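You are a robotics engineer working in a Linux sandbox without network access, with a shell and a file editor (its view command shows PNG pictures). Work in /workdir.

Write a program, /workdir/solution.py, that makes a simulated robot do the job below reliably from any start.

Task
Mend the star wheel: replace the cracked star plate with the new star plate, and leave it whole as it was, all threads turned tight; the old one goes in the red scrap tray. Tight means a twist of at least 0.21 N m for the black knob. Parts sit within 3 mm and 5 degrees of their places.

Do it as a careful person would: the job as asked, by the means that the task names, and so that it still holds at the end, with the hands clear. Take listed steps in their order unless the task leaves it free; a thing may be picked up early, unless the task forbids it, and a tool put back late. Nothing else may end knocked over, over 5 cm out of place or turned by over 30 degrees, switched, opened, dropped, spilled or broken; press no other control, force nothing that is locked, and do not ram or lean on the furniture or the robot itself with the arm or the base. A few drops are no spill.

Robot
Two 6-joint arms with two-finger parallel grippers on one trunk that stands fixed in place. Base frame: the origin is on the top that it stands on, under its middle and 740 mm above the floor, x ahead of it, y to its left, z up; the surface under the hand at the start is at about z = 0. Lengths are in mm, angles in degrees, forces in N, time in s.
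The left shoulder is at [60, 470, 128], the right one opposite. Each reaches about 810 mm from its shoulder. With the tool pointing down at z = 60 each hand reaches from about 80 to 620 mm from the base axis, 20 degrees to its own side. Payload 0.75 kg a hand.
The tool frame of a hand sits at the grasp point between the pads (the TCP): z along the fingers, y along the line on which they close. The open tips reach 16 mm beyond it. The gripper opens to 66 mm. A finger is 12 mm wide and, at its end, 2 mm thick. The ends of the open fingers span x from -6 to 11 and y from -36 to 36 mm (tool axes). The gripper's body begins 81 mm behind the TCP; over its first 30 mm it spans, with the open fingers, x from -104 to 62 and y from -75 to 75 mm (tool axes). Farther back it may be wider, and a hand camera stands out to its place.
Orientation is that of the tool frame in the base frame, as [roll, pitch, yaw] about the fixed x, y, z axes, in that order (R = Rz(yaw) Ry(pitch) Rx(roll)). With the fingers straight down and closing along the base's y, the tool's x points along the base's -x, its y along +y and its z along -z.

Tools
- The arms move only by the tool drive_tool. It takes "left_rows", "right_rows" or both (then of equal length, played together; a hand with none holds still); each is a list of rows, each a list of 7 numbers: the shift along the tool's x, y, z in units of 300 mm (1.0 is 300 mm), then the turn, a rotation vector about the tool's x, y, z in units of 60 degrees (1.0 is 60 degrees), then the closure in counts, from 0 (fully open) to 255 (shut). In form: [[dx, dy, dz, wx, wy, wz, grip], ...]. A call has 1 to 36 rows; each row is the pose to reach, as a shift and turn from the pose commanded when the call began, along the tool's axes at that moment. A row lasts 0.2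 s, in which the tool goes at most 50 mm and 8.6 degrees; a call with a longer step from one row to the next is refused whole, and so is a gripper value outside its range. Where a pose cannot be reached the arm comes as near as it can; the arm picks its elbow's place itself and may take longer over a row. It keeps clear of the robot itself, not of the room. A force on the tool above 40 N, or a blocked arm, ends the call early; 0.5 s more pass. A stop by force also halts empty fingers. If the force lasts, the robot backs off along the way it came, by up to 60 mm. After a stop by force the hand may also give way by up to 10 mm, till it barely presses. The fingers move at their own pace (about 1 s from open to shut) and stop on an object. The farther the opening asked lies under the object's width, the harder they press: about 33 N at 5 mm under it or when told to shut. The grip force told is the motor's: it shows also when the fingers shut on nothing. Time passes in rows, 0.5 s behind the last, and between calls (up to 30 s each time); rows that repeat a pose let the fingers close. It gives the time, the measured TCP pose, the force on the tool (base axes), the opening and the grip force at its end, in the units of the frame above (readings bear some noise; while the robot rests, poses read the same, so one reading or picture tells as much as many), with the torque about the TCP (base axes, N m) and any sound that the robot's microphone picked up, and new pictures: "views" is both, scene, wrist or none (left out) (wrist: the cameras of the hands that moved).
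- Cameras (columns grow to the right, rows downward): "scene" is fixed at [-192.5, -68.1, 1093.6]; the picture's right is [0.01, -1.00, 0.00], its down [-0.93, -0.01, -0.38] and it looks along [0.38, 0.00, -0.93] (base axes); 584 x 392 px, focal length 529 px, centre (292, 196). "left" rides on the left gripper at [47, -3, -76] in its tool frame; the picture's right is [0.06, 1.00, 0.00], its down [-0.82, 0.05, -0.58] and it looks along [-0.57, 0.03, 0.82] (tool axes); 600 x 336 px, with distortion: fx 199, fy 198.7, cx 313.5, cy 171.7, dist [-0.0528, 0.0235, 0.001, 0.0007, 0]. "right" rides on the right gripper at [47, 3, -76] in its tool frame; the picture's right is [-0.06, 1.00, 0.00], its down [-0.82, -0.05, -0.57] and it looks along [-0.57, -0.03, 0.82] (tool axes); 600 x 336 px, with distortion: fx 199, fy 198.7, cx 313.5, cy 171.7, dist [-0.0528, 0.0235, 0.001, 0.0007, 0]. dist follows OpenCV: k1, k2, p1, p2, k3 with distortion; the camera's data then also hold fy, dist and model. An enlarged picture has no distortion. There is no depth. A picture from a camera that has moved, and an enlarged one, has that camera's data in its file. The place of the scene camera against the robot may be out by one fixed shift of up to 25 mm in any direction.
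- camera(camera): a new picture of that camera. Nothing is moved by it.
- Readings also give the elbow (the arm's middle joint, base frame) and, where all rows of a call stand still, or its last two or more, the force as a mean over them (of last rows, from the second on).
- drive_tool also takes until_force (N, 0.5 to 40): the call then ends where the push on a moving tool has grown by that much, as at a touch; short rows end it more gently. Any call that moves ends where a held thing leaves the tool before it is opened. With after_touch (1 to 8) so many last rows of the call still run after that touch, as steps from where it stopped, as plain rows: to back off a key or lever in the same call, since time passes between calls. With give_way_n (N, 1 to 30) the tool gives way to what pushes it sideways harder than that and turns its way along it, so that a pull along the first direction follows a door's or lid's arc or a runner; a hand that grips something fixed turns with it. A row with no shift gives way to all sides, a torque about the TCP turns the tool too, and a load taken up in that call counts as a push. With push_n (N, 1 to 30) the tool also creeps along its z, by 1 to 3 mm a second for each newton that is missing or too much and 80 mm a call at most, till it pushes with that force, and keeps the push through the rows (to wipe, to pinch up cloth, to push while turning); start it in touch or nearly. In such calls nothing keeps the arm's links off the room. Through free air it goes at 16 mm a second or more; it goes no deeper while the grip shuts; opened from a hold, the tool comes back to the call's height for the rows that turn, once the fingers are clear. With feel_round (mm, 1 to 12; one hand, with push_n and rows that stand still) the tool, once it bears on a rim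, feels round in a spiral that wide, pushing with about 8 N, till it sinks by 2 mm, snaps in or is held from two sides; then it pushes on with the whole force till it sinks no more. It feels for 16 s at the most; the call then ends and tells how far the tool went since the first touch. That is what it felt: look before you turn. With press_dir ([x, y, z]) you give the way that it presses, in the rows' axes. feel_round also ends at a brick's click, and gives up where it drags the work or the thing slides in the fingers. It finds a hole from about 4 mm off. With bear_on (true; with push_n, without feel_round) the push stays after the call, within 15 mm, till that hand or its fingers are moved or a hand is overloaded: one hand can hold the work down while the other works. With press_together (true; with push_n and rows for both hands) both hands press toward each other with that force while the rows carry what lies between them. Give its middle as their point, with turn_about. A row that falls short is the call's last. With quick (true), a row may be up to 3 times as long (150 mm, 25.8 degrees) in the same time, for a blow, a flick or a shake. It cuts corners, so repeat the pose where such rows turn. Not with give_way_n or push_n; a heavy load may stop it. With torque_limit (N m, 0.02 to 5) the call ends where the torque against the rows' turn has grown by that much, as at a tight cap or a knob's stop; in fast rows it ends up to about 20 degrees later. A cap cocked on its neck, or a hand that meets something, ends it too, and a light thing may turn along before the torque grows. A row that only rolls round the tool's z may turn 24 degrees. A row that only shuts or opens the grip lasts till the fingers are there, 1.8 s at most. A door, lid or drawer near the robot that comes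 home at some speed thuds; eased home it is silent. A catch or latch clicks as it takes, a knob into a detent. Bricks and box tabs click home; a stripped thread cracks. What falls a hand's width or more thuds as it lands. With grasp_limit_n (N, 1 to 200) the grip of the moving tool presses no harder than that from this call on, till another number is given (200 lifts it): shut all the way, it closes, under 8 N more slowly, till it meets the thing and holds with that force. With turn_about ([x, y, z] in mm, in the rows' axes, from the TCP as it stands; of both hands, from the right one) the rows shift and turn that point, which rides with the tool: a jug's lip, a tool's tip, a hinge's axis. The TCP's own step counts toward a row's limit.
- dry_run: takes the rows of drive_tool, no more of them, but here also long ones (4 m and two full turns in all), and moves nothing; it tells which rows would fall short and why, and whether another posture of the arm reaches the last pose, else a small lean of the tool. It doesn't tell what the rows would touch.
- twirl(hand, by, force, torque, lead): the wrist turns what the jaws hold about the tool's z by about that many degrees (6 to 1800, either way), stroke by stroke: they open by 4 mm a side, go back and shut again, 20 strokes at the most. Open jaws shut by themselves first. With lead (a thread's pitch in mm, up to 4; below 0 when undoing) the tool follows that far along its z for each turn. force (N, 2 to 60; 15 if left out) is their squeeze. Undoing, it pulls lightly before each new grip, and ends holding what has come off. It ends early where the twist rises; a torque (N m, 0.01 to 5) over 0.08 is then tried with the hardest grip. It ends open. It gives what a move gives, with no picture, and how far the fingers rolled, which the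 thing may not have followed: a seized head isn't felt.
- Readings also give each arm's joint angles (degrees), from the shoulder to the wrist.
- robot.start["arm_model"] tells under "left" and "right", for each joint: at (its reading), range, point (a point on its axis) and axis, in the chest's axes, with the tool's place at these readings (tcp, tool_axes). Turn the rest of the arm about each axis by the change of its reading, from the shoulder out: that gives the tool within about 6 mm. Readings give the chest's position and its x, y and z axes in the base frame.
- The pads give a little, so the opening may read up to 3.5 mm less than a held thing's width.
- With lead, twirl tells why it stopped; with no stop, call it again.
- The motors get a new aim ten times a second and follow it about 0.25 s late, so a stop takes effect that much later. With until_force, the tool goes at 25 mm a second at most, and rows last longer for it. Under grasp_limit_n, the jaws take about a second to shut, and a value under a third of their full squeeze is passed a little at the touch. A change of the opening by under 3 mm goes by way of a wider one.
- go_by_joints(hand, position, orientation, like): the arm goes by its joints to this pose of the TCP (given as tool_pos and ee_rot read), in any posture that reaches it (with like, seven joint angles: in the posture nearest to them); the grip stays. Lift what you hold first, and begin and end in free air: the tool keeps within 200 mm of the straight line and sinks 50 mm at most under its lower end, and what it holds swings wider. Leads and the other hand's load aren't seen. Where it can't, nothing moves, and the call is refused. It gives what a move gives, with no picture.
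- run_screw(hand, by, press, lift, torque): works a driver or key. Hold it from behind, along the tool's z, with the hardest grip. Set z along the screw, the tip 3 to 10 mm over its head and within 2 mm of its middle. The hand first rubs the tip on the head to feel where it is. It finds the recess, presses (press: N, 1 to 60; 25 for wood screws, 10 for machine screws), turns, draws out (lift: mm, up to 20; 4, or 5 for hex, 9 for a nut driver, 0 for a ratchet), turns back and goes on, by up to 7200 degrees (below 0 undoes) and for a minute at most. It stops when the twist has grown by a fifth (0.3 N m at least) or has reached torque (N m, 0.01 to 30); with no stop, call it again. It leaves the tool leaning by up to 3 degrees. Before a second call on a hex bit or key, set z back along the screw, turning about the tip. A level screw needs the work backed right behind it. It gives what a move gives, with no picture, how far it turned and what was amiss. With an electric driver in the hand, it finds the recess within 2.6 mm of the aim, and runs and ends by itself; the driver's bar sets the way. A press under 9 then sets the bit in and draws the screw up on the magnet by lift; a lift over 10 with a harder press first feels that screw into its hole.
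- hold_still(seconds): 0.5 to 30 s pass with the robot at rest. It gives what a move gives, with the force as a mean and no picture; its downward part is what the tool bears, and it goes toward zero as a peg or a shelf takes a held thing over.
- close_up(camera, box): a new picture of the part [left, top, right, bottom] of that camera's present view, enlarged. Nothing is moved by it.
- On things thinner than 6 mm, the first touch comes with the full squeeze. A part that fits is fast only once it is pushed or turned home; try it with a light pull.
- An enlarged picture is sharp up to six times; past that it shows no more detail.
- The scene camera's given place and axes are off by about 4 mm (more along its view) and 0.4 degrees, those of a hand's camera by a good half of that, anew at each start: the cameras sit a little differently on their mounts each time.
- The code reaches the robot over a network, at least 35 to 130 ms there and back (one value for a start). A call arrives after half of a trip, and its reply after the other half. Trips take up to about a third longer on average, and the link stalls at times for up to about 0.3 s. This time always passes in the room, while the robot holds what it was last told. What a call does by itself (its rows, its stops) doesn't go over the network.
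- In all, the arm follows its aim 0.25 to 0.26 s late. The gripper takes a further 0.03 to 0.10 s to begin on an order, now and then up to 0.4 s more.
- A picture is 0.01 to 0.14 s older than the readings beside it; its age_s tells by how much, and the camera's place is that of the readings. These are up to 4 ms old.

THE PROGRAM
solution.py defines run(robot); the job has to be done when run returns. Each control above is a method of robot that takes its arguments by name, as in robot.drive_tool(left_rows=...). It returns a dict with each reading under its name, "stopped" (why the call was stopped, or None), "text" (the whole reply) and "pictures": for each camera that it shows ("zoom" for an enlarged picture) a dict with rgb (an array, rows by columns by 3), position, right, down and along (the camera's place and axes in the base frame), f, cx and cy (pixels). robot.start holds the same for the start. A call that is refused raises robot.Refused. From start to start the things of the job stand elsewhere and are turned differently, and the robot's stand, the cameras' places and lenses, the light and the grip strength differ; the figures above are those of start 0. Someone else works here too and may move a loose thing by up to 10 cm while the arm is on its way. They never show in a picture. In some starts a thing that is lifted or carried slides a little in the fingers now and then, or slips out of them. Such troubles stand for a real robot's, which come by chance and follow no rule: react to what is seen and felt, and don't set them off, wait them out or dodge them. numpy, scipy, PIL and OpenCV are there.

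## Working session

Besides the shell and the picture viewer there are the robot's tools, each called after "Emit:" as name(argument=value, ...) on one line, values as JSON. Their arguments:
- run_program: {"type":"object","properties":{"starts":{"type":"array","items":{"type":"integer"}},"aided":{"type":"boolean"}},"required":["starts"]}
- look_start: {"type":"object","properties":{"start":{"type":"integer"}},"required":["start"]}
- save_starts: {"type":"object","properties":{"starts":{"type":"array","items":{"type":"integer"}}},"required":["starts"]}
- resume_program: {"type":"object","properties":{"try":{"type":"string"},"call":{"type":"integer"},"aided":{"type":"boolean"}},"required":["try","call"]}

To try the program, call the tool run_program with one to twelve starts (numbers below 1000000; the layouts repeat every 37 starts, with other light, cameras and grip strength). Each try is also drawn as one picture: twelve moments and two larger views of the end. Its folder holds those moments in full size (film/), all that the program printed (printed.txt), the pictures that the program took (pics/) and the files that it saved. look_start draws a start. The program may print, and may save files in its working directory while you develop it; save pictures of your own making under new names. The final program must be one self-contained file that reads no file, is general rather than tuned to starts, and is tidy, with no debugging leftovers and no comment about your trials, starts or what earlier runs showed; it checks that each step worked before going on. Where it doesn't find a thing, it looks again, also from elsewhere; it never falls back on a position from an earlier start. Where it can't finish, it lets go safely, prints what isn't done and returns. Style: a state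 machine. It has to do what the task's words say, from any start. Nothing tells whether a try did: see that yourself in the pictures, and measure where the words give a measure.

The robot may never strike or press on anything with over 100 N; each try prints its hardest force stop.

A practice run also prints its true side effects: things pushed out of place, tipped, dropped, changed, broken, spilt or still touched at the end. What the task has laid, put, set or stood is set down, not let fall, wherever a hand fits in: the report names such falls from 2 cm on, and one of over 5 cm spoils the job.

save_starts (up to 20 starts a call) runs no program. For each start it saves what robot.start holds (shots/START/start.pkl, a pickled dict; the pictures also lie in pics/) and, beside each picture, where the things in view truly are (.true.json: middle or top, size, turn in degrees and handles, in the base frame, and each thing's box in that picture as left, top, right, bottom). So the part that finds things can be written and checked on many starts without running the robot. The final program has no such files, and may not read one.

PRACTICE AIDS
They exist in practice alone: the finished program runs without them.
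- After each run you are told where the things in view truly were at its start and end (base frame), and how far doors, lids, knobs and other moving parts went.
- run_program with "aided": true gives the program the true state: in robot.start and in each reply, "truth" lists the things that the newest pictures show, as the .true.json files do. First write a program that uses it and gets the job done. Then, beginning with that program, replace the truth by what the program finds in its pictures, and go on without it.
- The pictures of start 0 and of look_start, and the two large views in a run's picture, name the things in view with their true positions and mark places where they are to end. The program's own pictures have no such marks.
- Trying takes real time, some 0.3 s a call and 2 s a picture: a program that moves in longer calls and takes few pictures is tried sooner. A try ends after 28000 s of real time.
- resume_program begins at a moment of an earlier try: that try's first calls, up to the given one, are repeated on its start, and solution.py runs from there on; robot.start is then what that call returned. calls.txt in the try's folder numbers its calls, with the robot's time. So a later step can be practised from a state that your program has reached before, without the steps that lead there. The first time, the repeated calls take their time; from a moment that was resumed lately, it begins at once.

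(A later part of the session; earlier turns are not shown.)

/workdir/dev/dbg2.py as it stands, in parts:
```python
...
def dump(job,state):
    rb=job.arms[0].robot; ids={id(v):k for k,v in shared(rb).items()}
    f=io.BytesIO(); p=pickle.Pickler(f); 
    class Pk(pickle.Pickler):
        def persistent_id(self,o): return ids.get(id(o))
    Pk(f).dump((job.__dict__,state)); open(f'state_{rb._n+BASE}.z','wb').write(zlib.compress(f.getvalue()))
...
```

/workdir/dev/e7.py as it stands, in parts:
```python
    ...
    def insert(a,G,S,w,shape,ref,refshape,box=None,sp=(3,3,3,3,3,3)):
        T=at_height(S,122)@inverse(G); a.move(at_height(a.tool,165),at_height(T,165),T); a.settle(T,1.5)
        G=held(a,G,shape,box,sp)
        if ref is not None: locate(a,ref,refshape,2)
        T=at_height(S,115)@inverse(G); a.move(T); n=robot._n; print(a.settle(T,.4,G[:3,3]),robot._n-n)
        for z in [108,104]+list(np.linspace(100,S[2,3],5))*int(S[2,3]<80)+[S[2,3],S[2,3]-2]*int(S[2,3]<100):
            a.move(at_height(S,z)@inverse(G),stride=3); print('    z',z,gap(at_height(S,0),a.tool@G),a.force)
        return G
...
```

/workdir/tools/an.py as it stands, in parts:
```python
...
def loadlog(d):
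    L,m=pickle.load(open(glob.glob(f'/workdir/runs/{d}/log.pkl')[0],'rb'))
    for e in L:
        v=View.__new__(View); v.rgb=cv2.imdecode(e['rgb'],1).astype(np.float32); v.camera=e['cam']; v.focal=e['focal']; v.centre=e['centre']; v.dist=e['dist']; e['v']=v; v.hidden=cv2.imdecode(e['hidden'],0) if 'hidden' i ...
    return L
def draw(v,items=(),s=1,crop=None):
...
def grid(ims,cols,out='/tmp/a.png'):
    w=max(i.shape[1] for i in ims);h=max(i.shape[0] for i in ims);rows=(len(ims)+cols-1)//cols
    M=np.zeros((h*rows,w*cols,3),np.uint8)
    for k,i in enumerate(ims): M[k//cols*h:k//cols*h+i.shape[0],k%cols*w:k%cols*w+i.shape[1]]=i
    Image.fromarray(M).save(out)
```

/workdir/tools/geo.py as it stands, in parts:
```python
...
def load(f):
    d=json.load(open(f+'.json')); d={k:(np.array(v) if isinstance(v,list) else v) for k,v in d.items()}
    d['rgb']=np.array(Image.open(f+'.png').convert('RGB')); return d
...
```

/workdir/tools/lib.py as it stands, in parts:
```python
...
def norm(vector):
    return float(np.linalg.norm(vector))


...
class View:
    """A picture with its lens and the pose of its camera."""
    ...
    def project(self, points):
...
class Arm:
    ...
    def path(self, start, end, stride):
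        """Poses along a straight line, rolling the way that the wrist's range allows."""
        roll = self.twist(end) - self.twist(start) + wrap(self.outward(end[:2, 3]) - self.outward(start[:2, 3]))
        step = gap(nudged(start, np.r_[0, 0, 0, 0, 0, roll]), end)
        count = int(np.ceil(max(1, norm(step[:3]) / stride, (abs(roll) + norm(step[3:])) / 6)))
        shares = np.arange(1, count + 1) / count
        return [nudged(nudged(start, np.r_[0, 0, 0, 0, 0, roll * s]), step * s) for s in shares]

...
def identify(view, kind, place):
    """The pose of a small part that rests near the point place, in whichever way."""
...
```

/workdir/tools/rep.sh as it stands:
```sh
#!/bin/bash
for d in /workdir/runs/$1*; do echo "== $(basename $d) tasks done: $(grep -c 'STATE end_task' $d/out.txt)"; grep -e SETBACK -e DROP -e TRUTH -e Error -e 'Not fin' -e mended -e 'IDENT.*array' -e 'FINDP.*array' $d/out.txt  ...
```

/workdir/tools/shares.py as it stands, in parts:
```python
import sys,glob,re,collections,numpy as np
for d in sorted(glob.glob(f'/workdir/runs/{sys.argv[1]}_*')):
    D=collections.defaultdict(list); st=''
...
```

```bash
cd /workdir && tools/rep.sh 019 9 140
```

```text
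== 019_start0 tasks done: 4
 DROP knob to the table row 16 of 23
SETBACK 277 the held thing left the tool ['lay', 'set_down', 'travel']
 TRUTH knob {(365, 370, 11): 180, (401, 352, 14): 90} last [340.5 395.8 104.5]
 IDENT 81 [364. 372. 0.] (([359.1, 374. , 29.4]), 178) 0.5
 TRUTH knob {(365, 370, 11): 180, (401, 352, 14): 90} last [359.1 374. 29.4]
 IDENT 85 [364. 372. 0.] (([366.2, 371.5, -0.8 ]), 1) 0.5
SETBACK 308 stopped in row 5 (left hand): the force on the tool changed by as much as w ['pick', 'move', 'follow']
 TRUTH knob {(365, 370, 11): 180, (401, 352, 14): 90} last [365.2 369.4 4.2]
 IDENT 90 [364. 372. 0.] (([366.3, 371.1, -1.9]), 1) 0.5
== 019_start1 tasks done: 0
 DROP knob to the table row 21 of 23
SETBACK 117 the held thing left the tool ['lay', 'set_down', 'travel']
 TRUTH knob {(109, 383, 14): 90} last [367.4 458.3 51.5]
 IDENT 101 [186. -20. 0.] (([190.0, -6.9, 22.9]), 178) 0.8
 TRUTH knob {(109, 383, 14): 90} last [190.0 -6.9 22.9]
 IDENT 106 [234. 48. 0.] (([229.6, 48.9, 26.8]), 178) 0.5
 TRUTH knob {(109, 383, 14): 90} last [229.6 48.9 26.8]
 IDENT 110 [214. 40. 50.] (([214.8, 31.9, 30.4]), 179) 0.5
SETBACK 230 the left hand cannot reach [254. 9. 82.] ['pick', 'travel', 'move']
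== 019_start10 tasks done: 9
 DROP new plate to the wheel row 1 of 2
SETBACK 473 the held thing left the tool ['mount', 'settle', 'play']
 TRUTH new plate {(125, 100, 55): 0} last [126.2 102.2 120.9]
 FINDP 131 [126. 102.] (([126.9, 102.5, 55.4]), 0) 0.4
 DROP spacer to the wheel row 15 of 18
SETBACK 537 the held thing left the tool ['mount', 'travel', 'move']
 TRUTH spacer {(174, 146, 26): 0} last [160.0 105.3 141.5]
 IDENT 158 [120. 104. 0.] (([120.9, 104.6, 22.2]), 3) 0.6
 TRUTH spacer {(174, 146, 26): 0} last [120.9 104.6 22.2]
== 019_start12 tasks done: 4
 DROP knob to the table row 18 of 26
SETBACK 189 the held thing left the tool ['lay', 'set_down', 'travel']
 TRUTH knob {(248, 200, 11): 0} last [308.5 225.3 128.0]
 IDENT 59 [254. 202. 0.] (([251.7, 201.9, 6.3 ]), 0) 0.6
 DROP blue plate to the table row 23 of 31
SETBACK 326 the held thing left the tool ['lay', 'set_down', 'travel']
 TRUTH blue plate {(247, 487, 24): 14} last [261.5 549.6 119.5]
 FINDP 93 [262. 550.] (([248.8, 492.4, 24.2]), 14) 0.2
 DROP spacer to the table row 18 of 25
== 019_start13 tasks done: 15
 DROP knob to the table row 8 of 21
SETBACK 191 the held thing left the tool ['lay', 'set_down', 'travel']
 TRUTH knob {(242, 232, 11): 0} last [304.9 323.8 152.9]
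 IDENT 62 [244. 230. 0.] (([242.2, 227.0, 9.0]), 0) 0.6
 DROP knob to the table row 9 of 21
SETBACK 295 the held thing left the tool ['lay', 'set_down', 'travel']
 TRUTH knob {(251, 249, 11): 0} last [304.1 369.5 154.5]
 IDENT 91 [252. 242. 0.] (([251.9, 244.8, 10.3]), 1) 0.7
 DROP blue plate to the table row 1 of 30
== 019_start2 tasks done: 7
 DROP knob to the table row 1 of 2
 DROP blue plate to the table row 18 of 23
SETBACK 288 the held thing left the tool ['lay', 'set_down', 'travel']
 TRUTH blue plate {(251, 352, 5): 0} last [248.3 368.3 45.8]
 FINDP 86 [248. 368.] (([251.7, 352.2, 4.9]), 0) 0.4
 DROP spacer to the table row 21 of 22
SETBACK 345 the held thing left the tool ['lay', 'set_down', 'travel']
 TRUTH spacer {(538, 405, 9): 90} last [335.9 447.3 53.4]
 IDENT 103 [530. 398. 0.] (([539.6, 398.6, 7.0]), 91) 0.7
== 019_start3 tasks done: 2
 DROP knob to the table row 17 of 21
SETBACK 282 the held thing left the tool ['lay', 'set_down', 'travel']
 TRUTH knob {(121, 283, 13): 60} last [239.1 502.6 50.5]
 IDENT 97 [120. 284. 0.] (([121.5 , 287.8, 18.8]), 89) 0.9
 TRUTH knob {(121, 283, 13): 60} last [121.5 287.8 18.8]
 IDENT 104 [118. 280. 0.] (([113.5 , 281.0, 16.0]), 87) 0.4
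 TRUTH knob {(121, 283, 13): 60} last [113.5 281.0 16.0]
 IDENT 111 [118. 282. 0.] (([113.8, 281.8 , 15.7 ]), 88) 0.6
 TRUTH knob {(121, 283, 13): 60} last [113.8 281.8 15.7 ]
== 019_start4 tasks done: 7
 DROP knob to the table row 0 of 1
SETBACK 200 the held thing left the tool ['lay', 'set_down', 'touch_down']
 DROP spacer to the table row 15 of 18
SETBACK 408 the held thing left the tool ['lay', 'set_down', 'travel']
 TRUTH spacer {(363, 332, 16): 0} last [357.5 329.3 57.2 ]
 IDENT 113 [362. 330. 0.] (([359.4, 330.6, 8.3]), 1) 0.5
 TRUTH spacer {(413, 283, 16): 0} last [359.2 328.3 12.2]
 IDENT 118 [414. 280. 0.] (([409.9, 282. , 10.5]), 0) 1.4
SETBACK 465 the right hand cannot reach [141. 102. 125.] ['pick', 'travel', 'move']
== 019_start5 tasks done: 7
 DROP blue plate to the table row 1 of 2
SETBACK 303 the held thing left the tool ['lay', 'set_down', 'settle']
 TRUTH blue plate {(260, 376, 5): 0} last [256.8 378.9 41.5]
 FINDP 87 [256. 378.] (([257.3, 374.9, 4.7 ]), 0) 0.2
 DROP spacer to the table row 13 of 24
SETBACK 361 the held thing left the tool ['lay', 'set_down', 'travel']
 TRUTH spacer {(247, 378, 19): 90} last [337.0 411.5 154.9]
 IDENT 104 [244. 374. 0.] (([242.6, 377.3, 16.6]), 90) 0.6
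 DROP spacer to the table row 0 of 2
== 019_start6 tasks done: 17
 DROP spacer to the table row 0 of 9
SETBACK 352 the held thing left the tool ['lay', 'set_down', 'touch_down']
 TRUTH spacer {(425, 331, 9): 90} last [410.7 380.9 31.1 ]
 IDENT 104 [428. 334. 0.] (([429.5, 334.2, 7.0]), 90) 0.8
 DROP cracked plate to the tray row 1 of 12
SETBACK 446 the held thing left the tool ['scrap', 'sight_tray', 'travel']
 TRUTH cracked plate {(175, 50, 55): 0} last [167.6 -89.2 187.4]
 FINDP 126 [150. -12.] (([179.1, 51.0, 55.3]), 0) 1.1
SETBACK 607 the spacer is not seated ['check_seat']
== 019_start7 tasks done: 0
 DROP knob to the table row 24 of 33
SETBACK 116 the held thing left the tool ['lay', 'set_down', 'travel']
 TRUTH knob {(171, 466, 11): 180} last [278.5 599.0 150.1]
 IDENT 40 [178. 472. 0.] (([178.7, 470.9, 3.2]), 0) 0.7
SETBACK 145 row 1 steps farther than a row can; nothing moved ['lay', 'set_down', 'settle']
 TRUTH knob {(274, 607, 13): 60} last [280. 598. 11.]
 IDENT 108 [198. -24. 0.] (([202.5, -14.2, 20.4]), 178) 0.6
SETBACK 248 stopped in row 11 (left hand): the force on the tool passed its limit at 47 ['pick', 'travel', 'move']
 TRUTH knob {(274, 607, 13): 60} last [202.5 -14.2 20.4]
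== 019_start8 tasks done: 0
 DROP knob to the table row 23 of 27
SETBACK 115 the held thing left the tool ['lay', 'set_down', 'travel']
 TRUTH knob {(478, 466, 11): 180} last [345.2 371.6 54.8]
 IDENT 61 [486. 462. 0.] (([482.6 , 461.8, 15.2]), 93) 0.7
SETBACK 153 stopped in row 13 (left hand): the force on the tool passed its limit at 40 ['pick', 'travel', 'move']
 TRUTH knob {(478, 466, 11): 180} last [482.6 461.8 15.2]
 IDENT 64 [488. 464. 0.] (([489.7, 464.1, -1.2]), 1) 0.6
SETBACK 178 stopped in row 2 (left hand): the force on the tool passed its limit at 45 ['pick', 'settle', 'play']
 TRUTH knob {(478, 466, 11): 180} last [491.1 464.6 3.5]
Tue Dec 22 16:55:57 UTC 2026
```

```bash
cd /workdir
cat > /tmp/v.py <<'E'
import sys; sys.path.insert(0,'/workdir/tools')
from an import *
ims=[]
for d,ks in (('019_start0',(81,87)),('019_start3',(97,98)),('019_start1',(101,106)),('019_start10',(158,)),('019_start8',(61,))):
    L=loadlog(d)
    for k in ks: ims.append(cv2.resize(draw(L[k]['v'])[:,100:500],(300,250))); print(d,k,L[k]['by'],L[k]['v'].camera[:3,3])
grid(ims,4)
E
python3 /tmp/v.py
```

```text
019_start0 81 spot_small_part [273.2  409.92 364.45]
019_start0 87 sight_part [341.92 411.47 152.47]
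019_start3 97 spot_small_part [169.47 439.54 359.3 ]
019_start3 98 check_spot [367.51 449.88 291.52]
019_start1 101 spot_small_part [266.4  204.82 358.98]
019_start1 106 spot_small_part [163.43  58.2  357.34]
019_start10 158 spot_small_part [146.37  93.27 364.74]
019_start8 61 spot_small_part [373.67 455.02 360.07]
```

View /tmp/a.png

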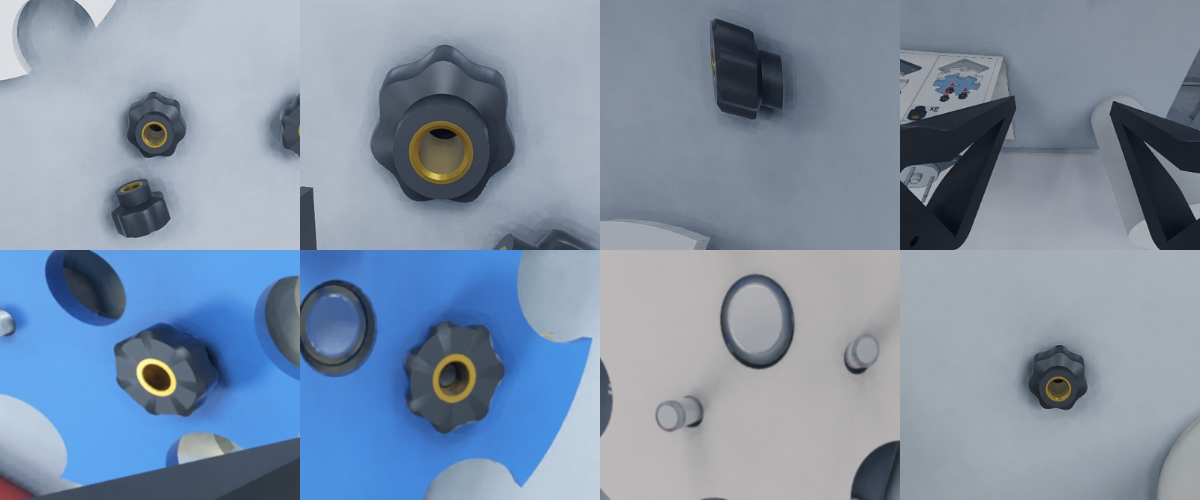

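```bash
cd /workdir && cat > tools/mkset.py <<'E'
# collects identify() views with the truth of the search they belong to -> /tmp/ident_RUN.pkl
import sys,re; sys.path.insert(0,'/workdir/tools')
from an import *
out=[]
for d in sorted(glob.glob(f'/workdir/runs/{sys.argv[1]}_*')):
    d=d.split('/')[-1]; L=loadlog(d); truth=None; seen=[]
    for l in open(f'/workdir/runs/{d}/out.txt'):
        if 'TRUTH' in l: truth=eval(l[l.index('{'):l.index('}')+1]); name=l.split()[1]
        if 'IDENT' in l:
            k=int(l.split()[1]); place=np.array([float(x) for x in l[l.index('[')+1:l.index(']')].split()]); v=L[k]['v']
            t=[(c,tl) for c,tl in truth.items() if norm(np.array(c)-place-(0,0,14))<22]
            key=np.r_[place,v.camera[:3,3]/4]
            if any(norm(key-s)<8 for s in seen): continue
            seen.append(key); out.append((d,k,name,place,t[0] if t else None,v.__dict__))
pickle.dump(out,open(f'/workdir/dev/ident_{sys.argv[1]}.pkl','wb')); print(len(out),sum(o[4] is not None for o in out))
E
python3 tools/mkset.py 019; cat > /tmp/v.py <<'E'
import sys; sys.path.insert(0,'/workdir/tools')
from an import *
S=pickle.load(open('dev/ident_019.pkl','rb')); ims=[]
for i,(d,k,name,place,t,vd) in enumerate(S):
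    if t:
        v=View.__new__(View); v.__dict__=vd; u=np.clip(v.project(np.array(t[0],float)),(75,75),(525,257)).astype(int)
        im=draw(v)[u[1]-75:u[1]+75,u[0]-75:u[0]+75].copy(); cv2.putText(im,f'{i} {t[1]}',(2,12),0,0.45,(255,0,0)); ims.append(im)
grid(ims[:48],8)
E
python3 /tmp/v.py
```

```text
478 38
```

View /tmp/a.png

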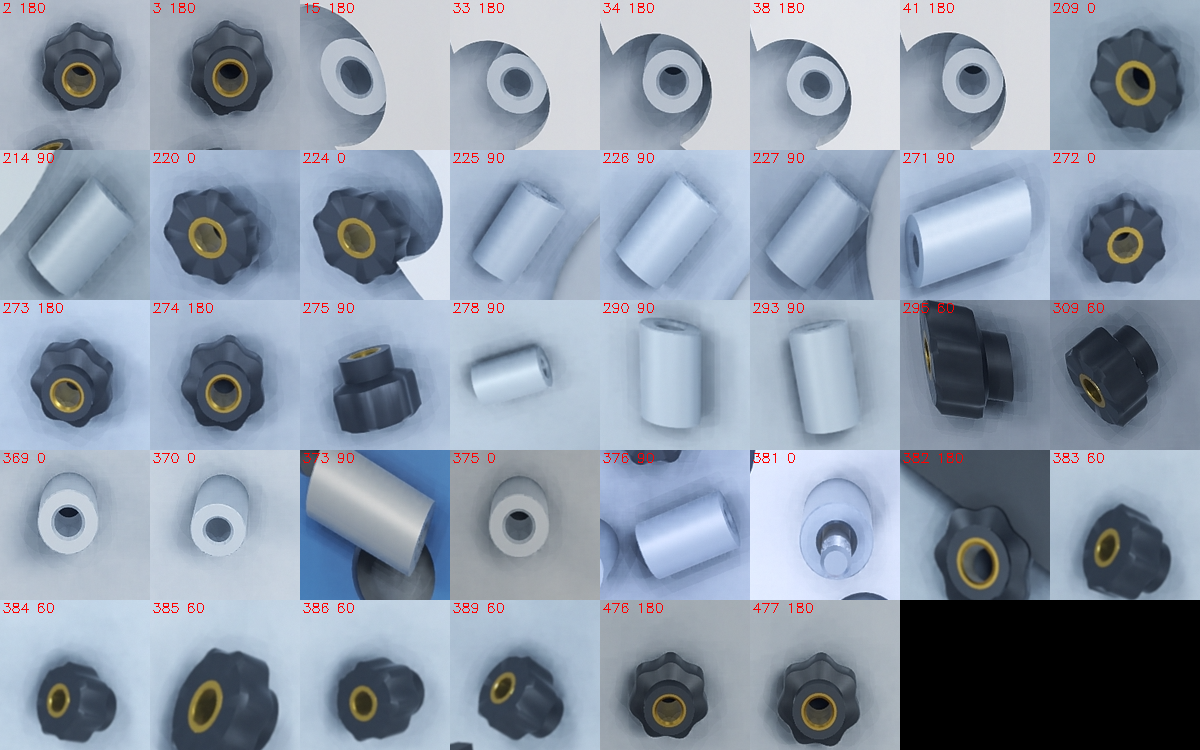

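```bash
cd /workdir && wc -l src/*.py && cat mk.sh && ls dev tools && ls | head -50
```

```text
   92 src/1_geom.py
  161 src/2_view.py
  156 src/3_shapes.py
  152 src/4_table.py
  287 src/5_arm.py
  113 src/6_parts.py
  119 src/7_scene.py
  587 src/8_job.py
 1667 total
#!/bin/bash
# ./mk.sh [extra debug files]  -> solution.py
cd /workdir; cat src/[0-9]_*.py "$@" > solution.py; cat src/[0-9]_*.py > tools/lib.py; python3 -m py_compile solution.py; date
dev:
a_geom.py
b_arm.py
base.py
blob.py
c_view.py
common.py
d_shapes.py
dbg.py
dbg2.py
drop.py
e1.py
e2.py
e3.py
e4.py
e5.py
e6.py
e7.py
e8.py
e9.py
ident_019.pkl
kin.py

tools:
an.py
ed.py
geo.py
lib.py
mkset.py
mont.py
rep.sh
resume.py
shares.py
spots.py
srch.py
__pycache__
dev
mk.sh
pics
runs
shots
solution.py
src
src_017
start0
tools
```

```bash
cd /workdir && cat src/1_geom.py src/2_view.py src/3_shapes.py
```

```text
"""Mend the star wheel: take it apart, scrap the cracked plate, and build it up again on the new one.

The class Job at the end is the state machine. Each of its states is a method that returns the next.
"""

import contextlib
import copy
import functools
from dataclasses import dataclass
from typing import Callable

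import cv2
import numpy as np
from scipy import ndimage, optimize
from scipy.spatial.transform import Rotation

# ---------------------------------------------------------------------------
# Poses: 4 x 4 matrices, mm and degrees
# ---------------------------------------------------------------------------


def pose(position=(0, 0, 0), turn=(0, 0, 0)):
    """The pose with this position and this rotation vector."""
    T = np.eye(4)
    T[:3, :3] = Rotation.from_rotvec(turn, degrees=True).as_matrix()
    T[:3, 3] = position
    return T


def upright(xy, z, yaw=0.0):
    return pose((xy[0], xy[1], z), (0, 0, yaw))


def hand_down(xy, z, yaw):
    """A tool pose with the fingers down and the camera looking toward yaw."""
    return upright(xy, z, yaw) @ pose(turn=(0, 180, 0))


def inverse(T):
    return np.linalg.inv(T)


def apply(T, points):
    return np.asarray(points, float) @ T[:3, :3].T + T[:3, 3]


def nudged(T, step):
    """T shifted by step[:3] and turned about its own origin by step[3:], in base axes."""
    moved = pose(T[:3, 3] + step[:3], step[3:])
    moved[:3, :3] = moved[:3, :3] @ T[:3, :3]
    return moved


def gap(start, end):
    """The step with which nudged() leads from start to end."""
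    turn = Rotation.from_matrix(end[:3, :3] @ start[:3, :3].T).as_rotvec(degrees=True)
    return np.r_[end[:3, 3] - start[:3, 3], turn]


def raised(T, by):
    return pose((0, 0, by)) @ T


def at_height(T, z):
    return raised(T, z - T[2, 3])


def turned(T, yaw):
    return T @ pose(turn=(0, 0, yaw))


def wrap(angle, period=360.0):
    return (angle + period / 2) % period - period / 2


def heading(vector):
    return float(np.degrees(np.arctan2(vector[1], vector[0])))


def toward(yaw):
    return np.array([np.cos(np.radians(yaw)), np.sin(np.radians(yaw))])


def lean(T):
    """The angle between a pose's z axis and the vertical."""
    return float(np.degrees(np.arccos(min(1.0, abs(T[2, 2])))))


def norm(vector):
    return float(np.linalg.norm(vector))


# ---------------------------------------------------------------------------
# Pictures, and fitting the edges of known shapes to them
# ---------------------------------------------------------------------------


def camera_pose(picture):
    axes = np.array([picture["right"], picture["down"], picture["along"]]).T
    return pose(picture["position"], Rotation.from_matrix(axes).as_rotvec(degrees=True))


def sample(image, pixels):
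    """The image's values at an (n, m, 2) array of pixels."""
    pixels = np.clip(pixels, -1e4, 1e4).astype(np.float32)
    return cv2.remap(image, pixels[..., 0], pixels[..., 1], cv2.INTER_LINEAR, borderMode=cv2.BORDER_REPLICATE)


def edge_field(image, blur, floor):
    """Cosine and sine of twice the edges' direction, fading where the contrast is under floor."""
    smooth = cv2.GaussianBlur(image, (0, 0), blur)
    dx = cv2.Sobel(smooth, cv2.CV_32F, 1, 0, scale=1 / 8)
    dy = cv2.Sobel(smooth, cv2.CV_32F, 0, 1, scale=1 / 8)
    xx, xy, yy = (dx * dx).mean(2), (dx * dy).mean(2), (dy * dy).mean(2)
    return np.dstack([xx - yy, 2 * xy]) / (xx + yy + floor ** 2)[..., None]


def doubled(normals):
    """What edge_field gives at clear edges with these normals."""
    return np.c_[normals[:, 0] ** 2 - normals[:, 1] ** 2, 2 * normals[:, 0] * normals[:, 1]]


class View:
    """A picture with its lens and the pose of its camera."""

    def __init__(self, picture, camera=None):
        self.rgb = np.asarray(picture["rgb"], np.float32)
        self.camera = camera_pose(picture) if camera is None else camera
        self.focal = np.array([picture["f"], picture.get("fy") or picture["f"]], float)
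        self.centre = np.array([picture["cx"], picture["cy"]], float) - 0.5
        self.dist = np.zeros(5) if picture.get("dist") is None else np.array(picture["dist"], float)
        self.hidden = np.zeros(self.rgb.shape[:2], np.uint8)

    @functools.lru_cache(maxsize=4)
    def field(self, blur):
        return edge_field(self.rgb, blur, 1.5)

    def hide(self, polygon):
        """Leave out the part of the picture that this polygon in space covers."""
        cv2.fillPoly(self.hidden, [np.clip(self.project(polygon), -2e4, 2e4).astype(np.int32)], 1)

    def project(self, points):
        local = apply(inverse(self.camera), points)
        depth = np.maximum(local[..., 2], 1.0)
        x, y = local[..., 0] / depth, local[..., 1] / depth
        k1, k2, p1, p2, k3 = self.dist
        rr = x * x + y * y
        gain = 1 + rr * (k1 + rr * (k2 + rr * k3))
        bent = [x * gain + 2 * p1 * x * y + p2 * (rr + 2 * x * x), y * gain + p1 * (rr + 2 * y * y) + 2 * p2 * x * y]
        return np.stack(bent, -1) * self.focal + self.centre

    def on_level(self, pixels, z):
        """Where the rays through these pixels meet the level z."""
        flat = (np.reshape(pixels, (-1, 1, 2)) - self.centre) / self.focal
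        flat = cv2.undistortPoints(flat, np.eye(3), self.dist).reshape(-1, 2)
        rays = np.c_[flat, np.ones(len(flat))] @ self.camera[:3, :3].T
        return self.camera[:3, 3] + rays * ((z - self.camera[2, 3]) / np.minimum(rays[:, 2:], -1e-3))

    def shows(self, pixels, margin=2):
        height, width = self.rgb.shape[:2]
        inside = np.clip(pixels, margin, np.array([width, height]) - 1 - margin)
        column, row = np.moveaxis(np.round(inside).astype(int), -1, 0)
        return np.all(inside == pixels, axis=-1) & (self.hidden[row, column] == 0)

    def edges(self, shape, T):
        """A shape's edge points at pose T: in space, in the picture, and their normals there."""
        points, tangents = shape(apply(inverse(T), self.camera[:3, 3]))
        pixels = self.project(apply(T, points))
        along = self.project(apply(T, points + 0.05 * tangents)) - pixels
        along /= np.linalg.norm(along, axis=1)[:, None] + 1e-12
        keep = self.shows(pixels)
        return apply(T, points)[keep], pixels[keep], np.c_[-along[:, 1], along[:, 0]][keep]

    def nearest_edges(self, pixels, normals, reach):
        """How far along each normal the likeliest edge lies, and its contrast."""
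        steps = np.arange(-reach - 2, reach + 2.01, 0.5)
        profile = sample(self.rgb, pixels[:, None] + normals[:, None] * steps[:, None])
        slope = 2 * ndimage.gaussian_filter1d(profile, 1.4, axis=1, order=1, mode="nearest")
        slope = np.sqrt((slope ** 2).mean(2))
        before, here, after = slope[:, :-2], slope[:, 1:-1], slope[:, 2:]
        merit = (here >= before) & (here > after)
        merit = merit * here / (here + 6) * np.exp(-0.5 * (steps[1:-1] / (0.7 * reach)) ** 2)
        best = np.arange(len(pixels)), merit.argmax(1)
        bend = np.minimum(before[best] - 2 * here[best] + after[best], -1e-6)
        shift = np.clip(0.25 * (before[best] - after[best]) / bend, -0.25, 0.25)
        return steps[1:-1][best[1]] + shift, here[best] * (merit[best] > 0)


def fit(views, shape, guess, spread, reaches=(5, 3, 2, 1.5, 1.5), start=None):
    """The pose near guess at which shape lies on the views' edges, and the share of it that does.

    spread tells how far guess may be out, for each part of a step as in nudged().
    """
    T, share = guess if start is None else start, 0.0
    stiffness = np.diag(1 / np.array(spread, float) ** 2)
    for reach in reaches:
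        slopes, misses, contrasts = [], [], []
        for view in views:
            points, pixels, normals = view.edges(shape, T)
            if not len(points):
                continue
            moves = [np.broadcast_to(axis, points.shape) for axis in np.eye(3)]
            moves += [np.radians(np.cross(axis, points - T[:3, 3])) for axis in np.eye(3)]
            slopes.append(((view.project(points + 0.01 * np.array(moves)) - pixels) * normals).sum(2).T / 0.01)
            miss, contrast = view.nearest_edges(pixels, normals, reach)
            misses.append(miss)
            contrasts.append(contrast)
        if sum(map(len, misses)) < 12:
            return T, 0.0
        slopes, misses, contrasts = np.vstack(slopes), np.concatenate(misses), np.concatenate(contrasts)
        step, off = np.zeros(6), gap(guess, T)
        for scale in reach * np.array([1, 0.6, 0.4, 0.3, 0.25, 0.25]):
            weights = contrasts ** 2 / (contrasts ** 2 + 4) / (1 + ((misses - slopes @ step) / scale) ** 2) ** 2
            weighted = slopes.T * weights
            step = np.linalg.solve(weighted @ slopes + stiffness, weighted @ misses - stiffness @ off)
        T = nudged(T, step)
        share = float(np.mean((np.abs(misses - slopes @ step) < 0.6 * reach) & (contrasts > 1.2)))
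    return T, share


def slide(view, shape, guess, span, step, yaws=(0,), blur=1.2):
    """The best match of shape among level shifts of guess by up to span and the given turns."""
    field = view.field(blur)
    line = np.arange(-span, span + 0.01, step)
    shifts = np.stack(np.meshgrid(line, line, [0.0]), -1).reshape(-1, 3)
    best = guess, -1.0
    for yaw in yaws:
        T = turned(guess, yaw)
        points, _, normals = view.edges(shape, T)
        if len(points) < 12:
            continue
        pixels = view.project(points + shifts[:, None])
        scores = ((sample(field, pixels) * doubled(normals)).sum(2) * view.shows(pixels)).mean(1)
        if scores.max() > best[1]:
            best = pose(shifts[scores.argmax()]) @ T, float(scores.max())
    return best


def best_of(matches):
    """Of pairs of a pose and its score, the best."""
    return max(matches, key=lambda match: match[1])


def seek(view, shape, guess, span, spread):
    """Fit shape from guess, and from its best match within span of guess. Gives the better fit."""
    if norm(guess[:3, 3] - view.camera[:3, 3]) / view.focal[0] < 0.3:
        step, blur, reaches = 0.5, 2.0, (8, 5, 3, 2.5, 2.5)
    else:
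        step, blur, reaches = 1.0, 1.2, (5, 3, 2, 1.5, 1.5)
    starts = guess, slide(view, shape, guess, span, step, blur=blur)[0]
    return best_of(fit([view], shape, guess, spread, reaches, start) for start in starts)


# ---------------------------------------------------------------------------
# The parts' shapes. Each has its origin in the middle of its underside, and
# gives the edge points and their tangents as seen from an eye in its own frame.
# ---------------------------------------------------------------------------

PLATE_RADIUS, PLATE_THICK = 80.0, 10.0
POCKET_CIRCLE, POCKET_RADIUS = 74.0, 18.5
BORE_RADIUS, HOLE_RADIUS = 12.75, 4.75
STUD_TOP = 110.4
STUDS = [36.0 * toward(angle) for angle in (0, 120, 240)]
POCKETS = [POCKET_CIRCLE * toward(angle) for angle in range(30, 360, 60)]


def arc(centre, radius, count, first=0.0, last=360.0):
    """Points on a circle's arc, and their directions from its centre."""
    normals = toward(first + (last - first) * (np.arange(count) + 0.5) / count).T
    return np.asarray(centre) + radius * normals, normals


def at_level(points, normals, z):
    flat = np.zeros(len(points))
    return np.c_[points, flat + z], np.c_[-normals[:, 1], normals[:, 0], flat]


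def joined(pieces):
    return np.vstack([piece[0] for piece in pieces]), np.vstack([piece[1] for piece in pieces])


def plate_outline():
    """The rim and the bore of a star plate, with normals that point out of the material."""
    R, C, r = PLATE_RADIUS, POCKET_CIRCLE, POCKET_RADIUS
    tooth = 30 - np.degrees(np.arccos((R * R + C * C - r * r) / (2 * R * C)))
    pocket = np.degrees(np.arccos((r * r + C * C - R * R) / (2 * r * C)))
    teeth = joined([arc((0, 0), R, 16, angle - tooth, angle + tooth) for angle in range(0, 360, 60)])
    hollows = [arc(at, r, 22, heading(-at) - pocket, heading(-at) + pocket) for at in POCKETS]
    points, normals = joined(hollows + [arc((0, 0), BORE_RADIUS, 30)])
    return joined([teeth, (points, -normals)])


OUTLINE = plate_outline()
HOLES = joined([(points, -normals) for points, normals in (arc(at, HOLE_RADIUS, 16) for at in STUDS)])


def in_plate(points):
    radius = np.linalg.norm(points, axis=-1)
    solid = (radius < PLATE_RADIUS) & (radius > BORE_RADIUS)
    for centres, size in ((POCKETS, POCKET_RADIUS), (STUDS, HOLE_RADIUS)):
        for centre in centres:
            solid &= np.linalg.norm(points - centre, axis=-1) > size
    return solid


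def plate_shape(holes=True, faces=True):
    """A star plate; faces: with the edges between its top and the sides in view."""
    points, normals = joined([OUTLINE, HOLES]) if holes else OUTLINE

    def shape(eye):
        sight = (eye[:2] - points) * PLATE_THICK / max(eye[2], 2 * PLATE_THICK)
        side = (sight * normals).sum(1)
        low = (side > 0) & ~in_plate(points + sight) & ~in_plate(points + sight / 2)
        top = (side <= 0) | (faces & (side > 2))
        return joined([at_level(points[top], normals[top], PLATE_THICK), at_level(points[low], normals[low], 0)])

    return shape


def segment(start, end, count):
    start, end = np.array(start, float), np.array(end, float)
    shares = (np.arange(count)[:, None] + 1) / (count + 1)
    return start + (end - start) * shares, np.tile((end - start) / norm(end - start), (count, 1))


def finger_shape(width):
    """The outline of the fingers' ends, in the tool's frame."""
    pieces = []
    for side in (-1, 1):
        y = side * width / 2
        pieces += [segment((-1.4, y, 16), (8.5, y, 16), 14),
                   segment((-1.4, y, 16), (-12.1, y + side * 2.97, -14), 24),
                   segment((8.5, y + side * 1.76, 16), (14.6, y + side * 14.8, -14), 24)]
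    return lambda eye: joined(pieces)


def finger_cover(width):
    """Two polygons in the tool's frame that cover the fingers as the hand's camera sees them."""
    corners = np.array([(9.5, -0.7, 17), (-2.4, -0.7, 17), (-29.5, 6.8, -60), (-29.5, 95, -60),
                        (22.5, 95, -24), (22.5, 24, -24), (17, 16, -17), (9.5, 2, 17)])
    return [(corners + (0, width / 2, 0)) * (1, side, 1) for side in (-1, 1)]


def circle(radius, z, count=40, centre=(0, 0)):
    return at_level(*arc(centre, radius, count), z)


def flanks(radius, low, high, eye, count=8):
    """The two straight sides of a cylinder's outline."""
    if norm(eye[:2]) < 1.5 * radius:
        return []
    spread = np.degrees(np.arccos(radius / norm(eye[:2])))
    feet = [radius * toward(heading(eye) + side * spread) for side in (-1, 1)]
    return [segment((*foot, low), (*foot, high), count) for foot in feet]


def in_sight(pieces, eye, cylinders):
    """What the cylinders, each given as radius, bottom and top, leave to be seen of these edges."""
    points, tangents = joined(pieces)
    rays = points + (eye - points) / norm(eye) * np.array([1, 2, 4, 7, 11, 16, 22])[:, None, None]
    out, z = np.linalg.norm(rays[..., :2], axis=2), rays[..., 2]
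    hidden = np.any([(out < radius - 0.2) & (z > low + 0.2) & (z < high - 0.2) for radius, low, high in cylinders], (0, 1))
    return points[~hidden], tangents[~hidden]


def ends_in_sight(eye, height):
    """The height of the end of a round part that is turned to the eye, if one is."""
    slant = 0.25 * norm(eye[:2])
    return [height] if eye[2] > height + slant else [0] if eye[2] < -slant else []


def spacer_shape(eye):
    pieces = [circle(10, 32), circle(10, 0)] + flanks(10, 0, 32, eye, 8 if norm(eye[:2]) < abs(eye[2]) else 18)
    bores = [circle(4.75, np.clip(z, 1, 31), 24) for z in ends_in_sight(eye, 32)]
    return joined([in_sight(pieces, eye, [(10, 0, 32)])] + bores)


def ring_shape(eye, z=22):
    """The brass ring in a knob's end."""
    return joined([circle(6.3, z), circle(4.7, z)])


def knob_shape(eye):
    """A knob. Its lobed head passes for a cylinder only from the side."""
    pieces = [circle(8.5, 0)] + flanks(8.5, 0, 7.3, eye, 10)
    if norm(eye[:2]) > 2 * abs(eye[2] - 11):
        pieces += [circle(13, 22, 24)] + flanks(14, 10, 21, eye, 4)
    rings = [ring_shape(eye, z) for z in ends_in_sight(eye, 22)]
    return joined([in_sight(pieces, eye, [(8.5, 0, 10), (14, 10, 21.5)])] + rings)


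def holes_shape(eye):
    return at_level(*HOLES, PLATE_THICK)


def hub_shape(eye):
    corners = [np.array(corner) for corner in ((1, 1), (-1, 1), (-1, -1), (1, -1))]
    pieces = [circle(5, 13, 16, 53 * corner) for corner in corners]
    for start, end in zip(corners, corners[1:] + corners[:1]):
        z = 0 if eye[:2] @ (start + end) / 2 > 65 else 8.5
        pieces.append(segment((*65 * start, z), (*65 * end, z), 24))
    points, tangents = joined(pieces)
    crossing = points + (eye - points) * (45 - points[:, 2:]) / (eye[2] - points[:, 2:])
    free = np.linalg.norm(crossing[:, :2], axis=1) > 52
    rim, normals = arc((0, 0), 48, 80)
    return joined([(points[free], tangents[free]), circle(9.3, 60, 24),
                   at_level(rim, normals, np.where(normals @ eye[:2] > 48, 40.5, 49.5))])
```

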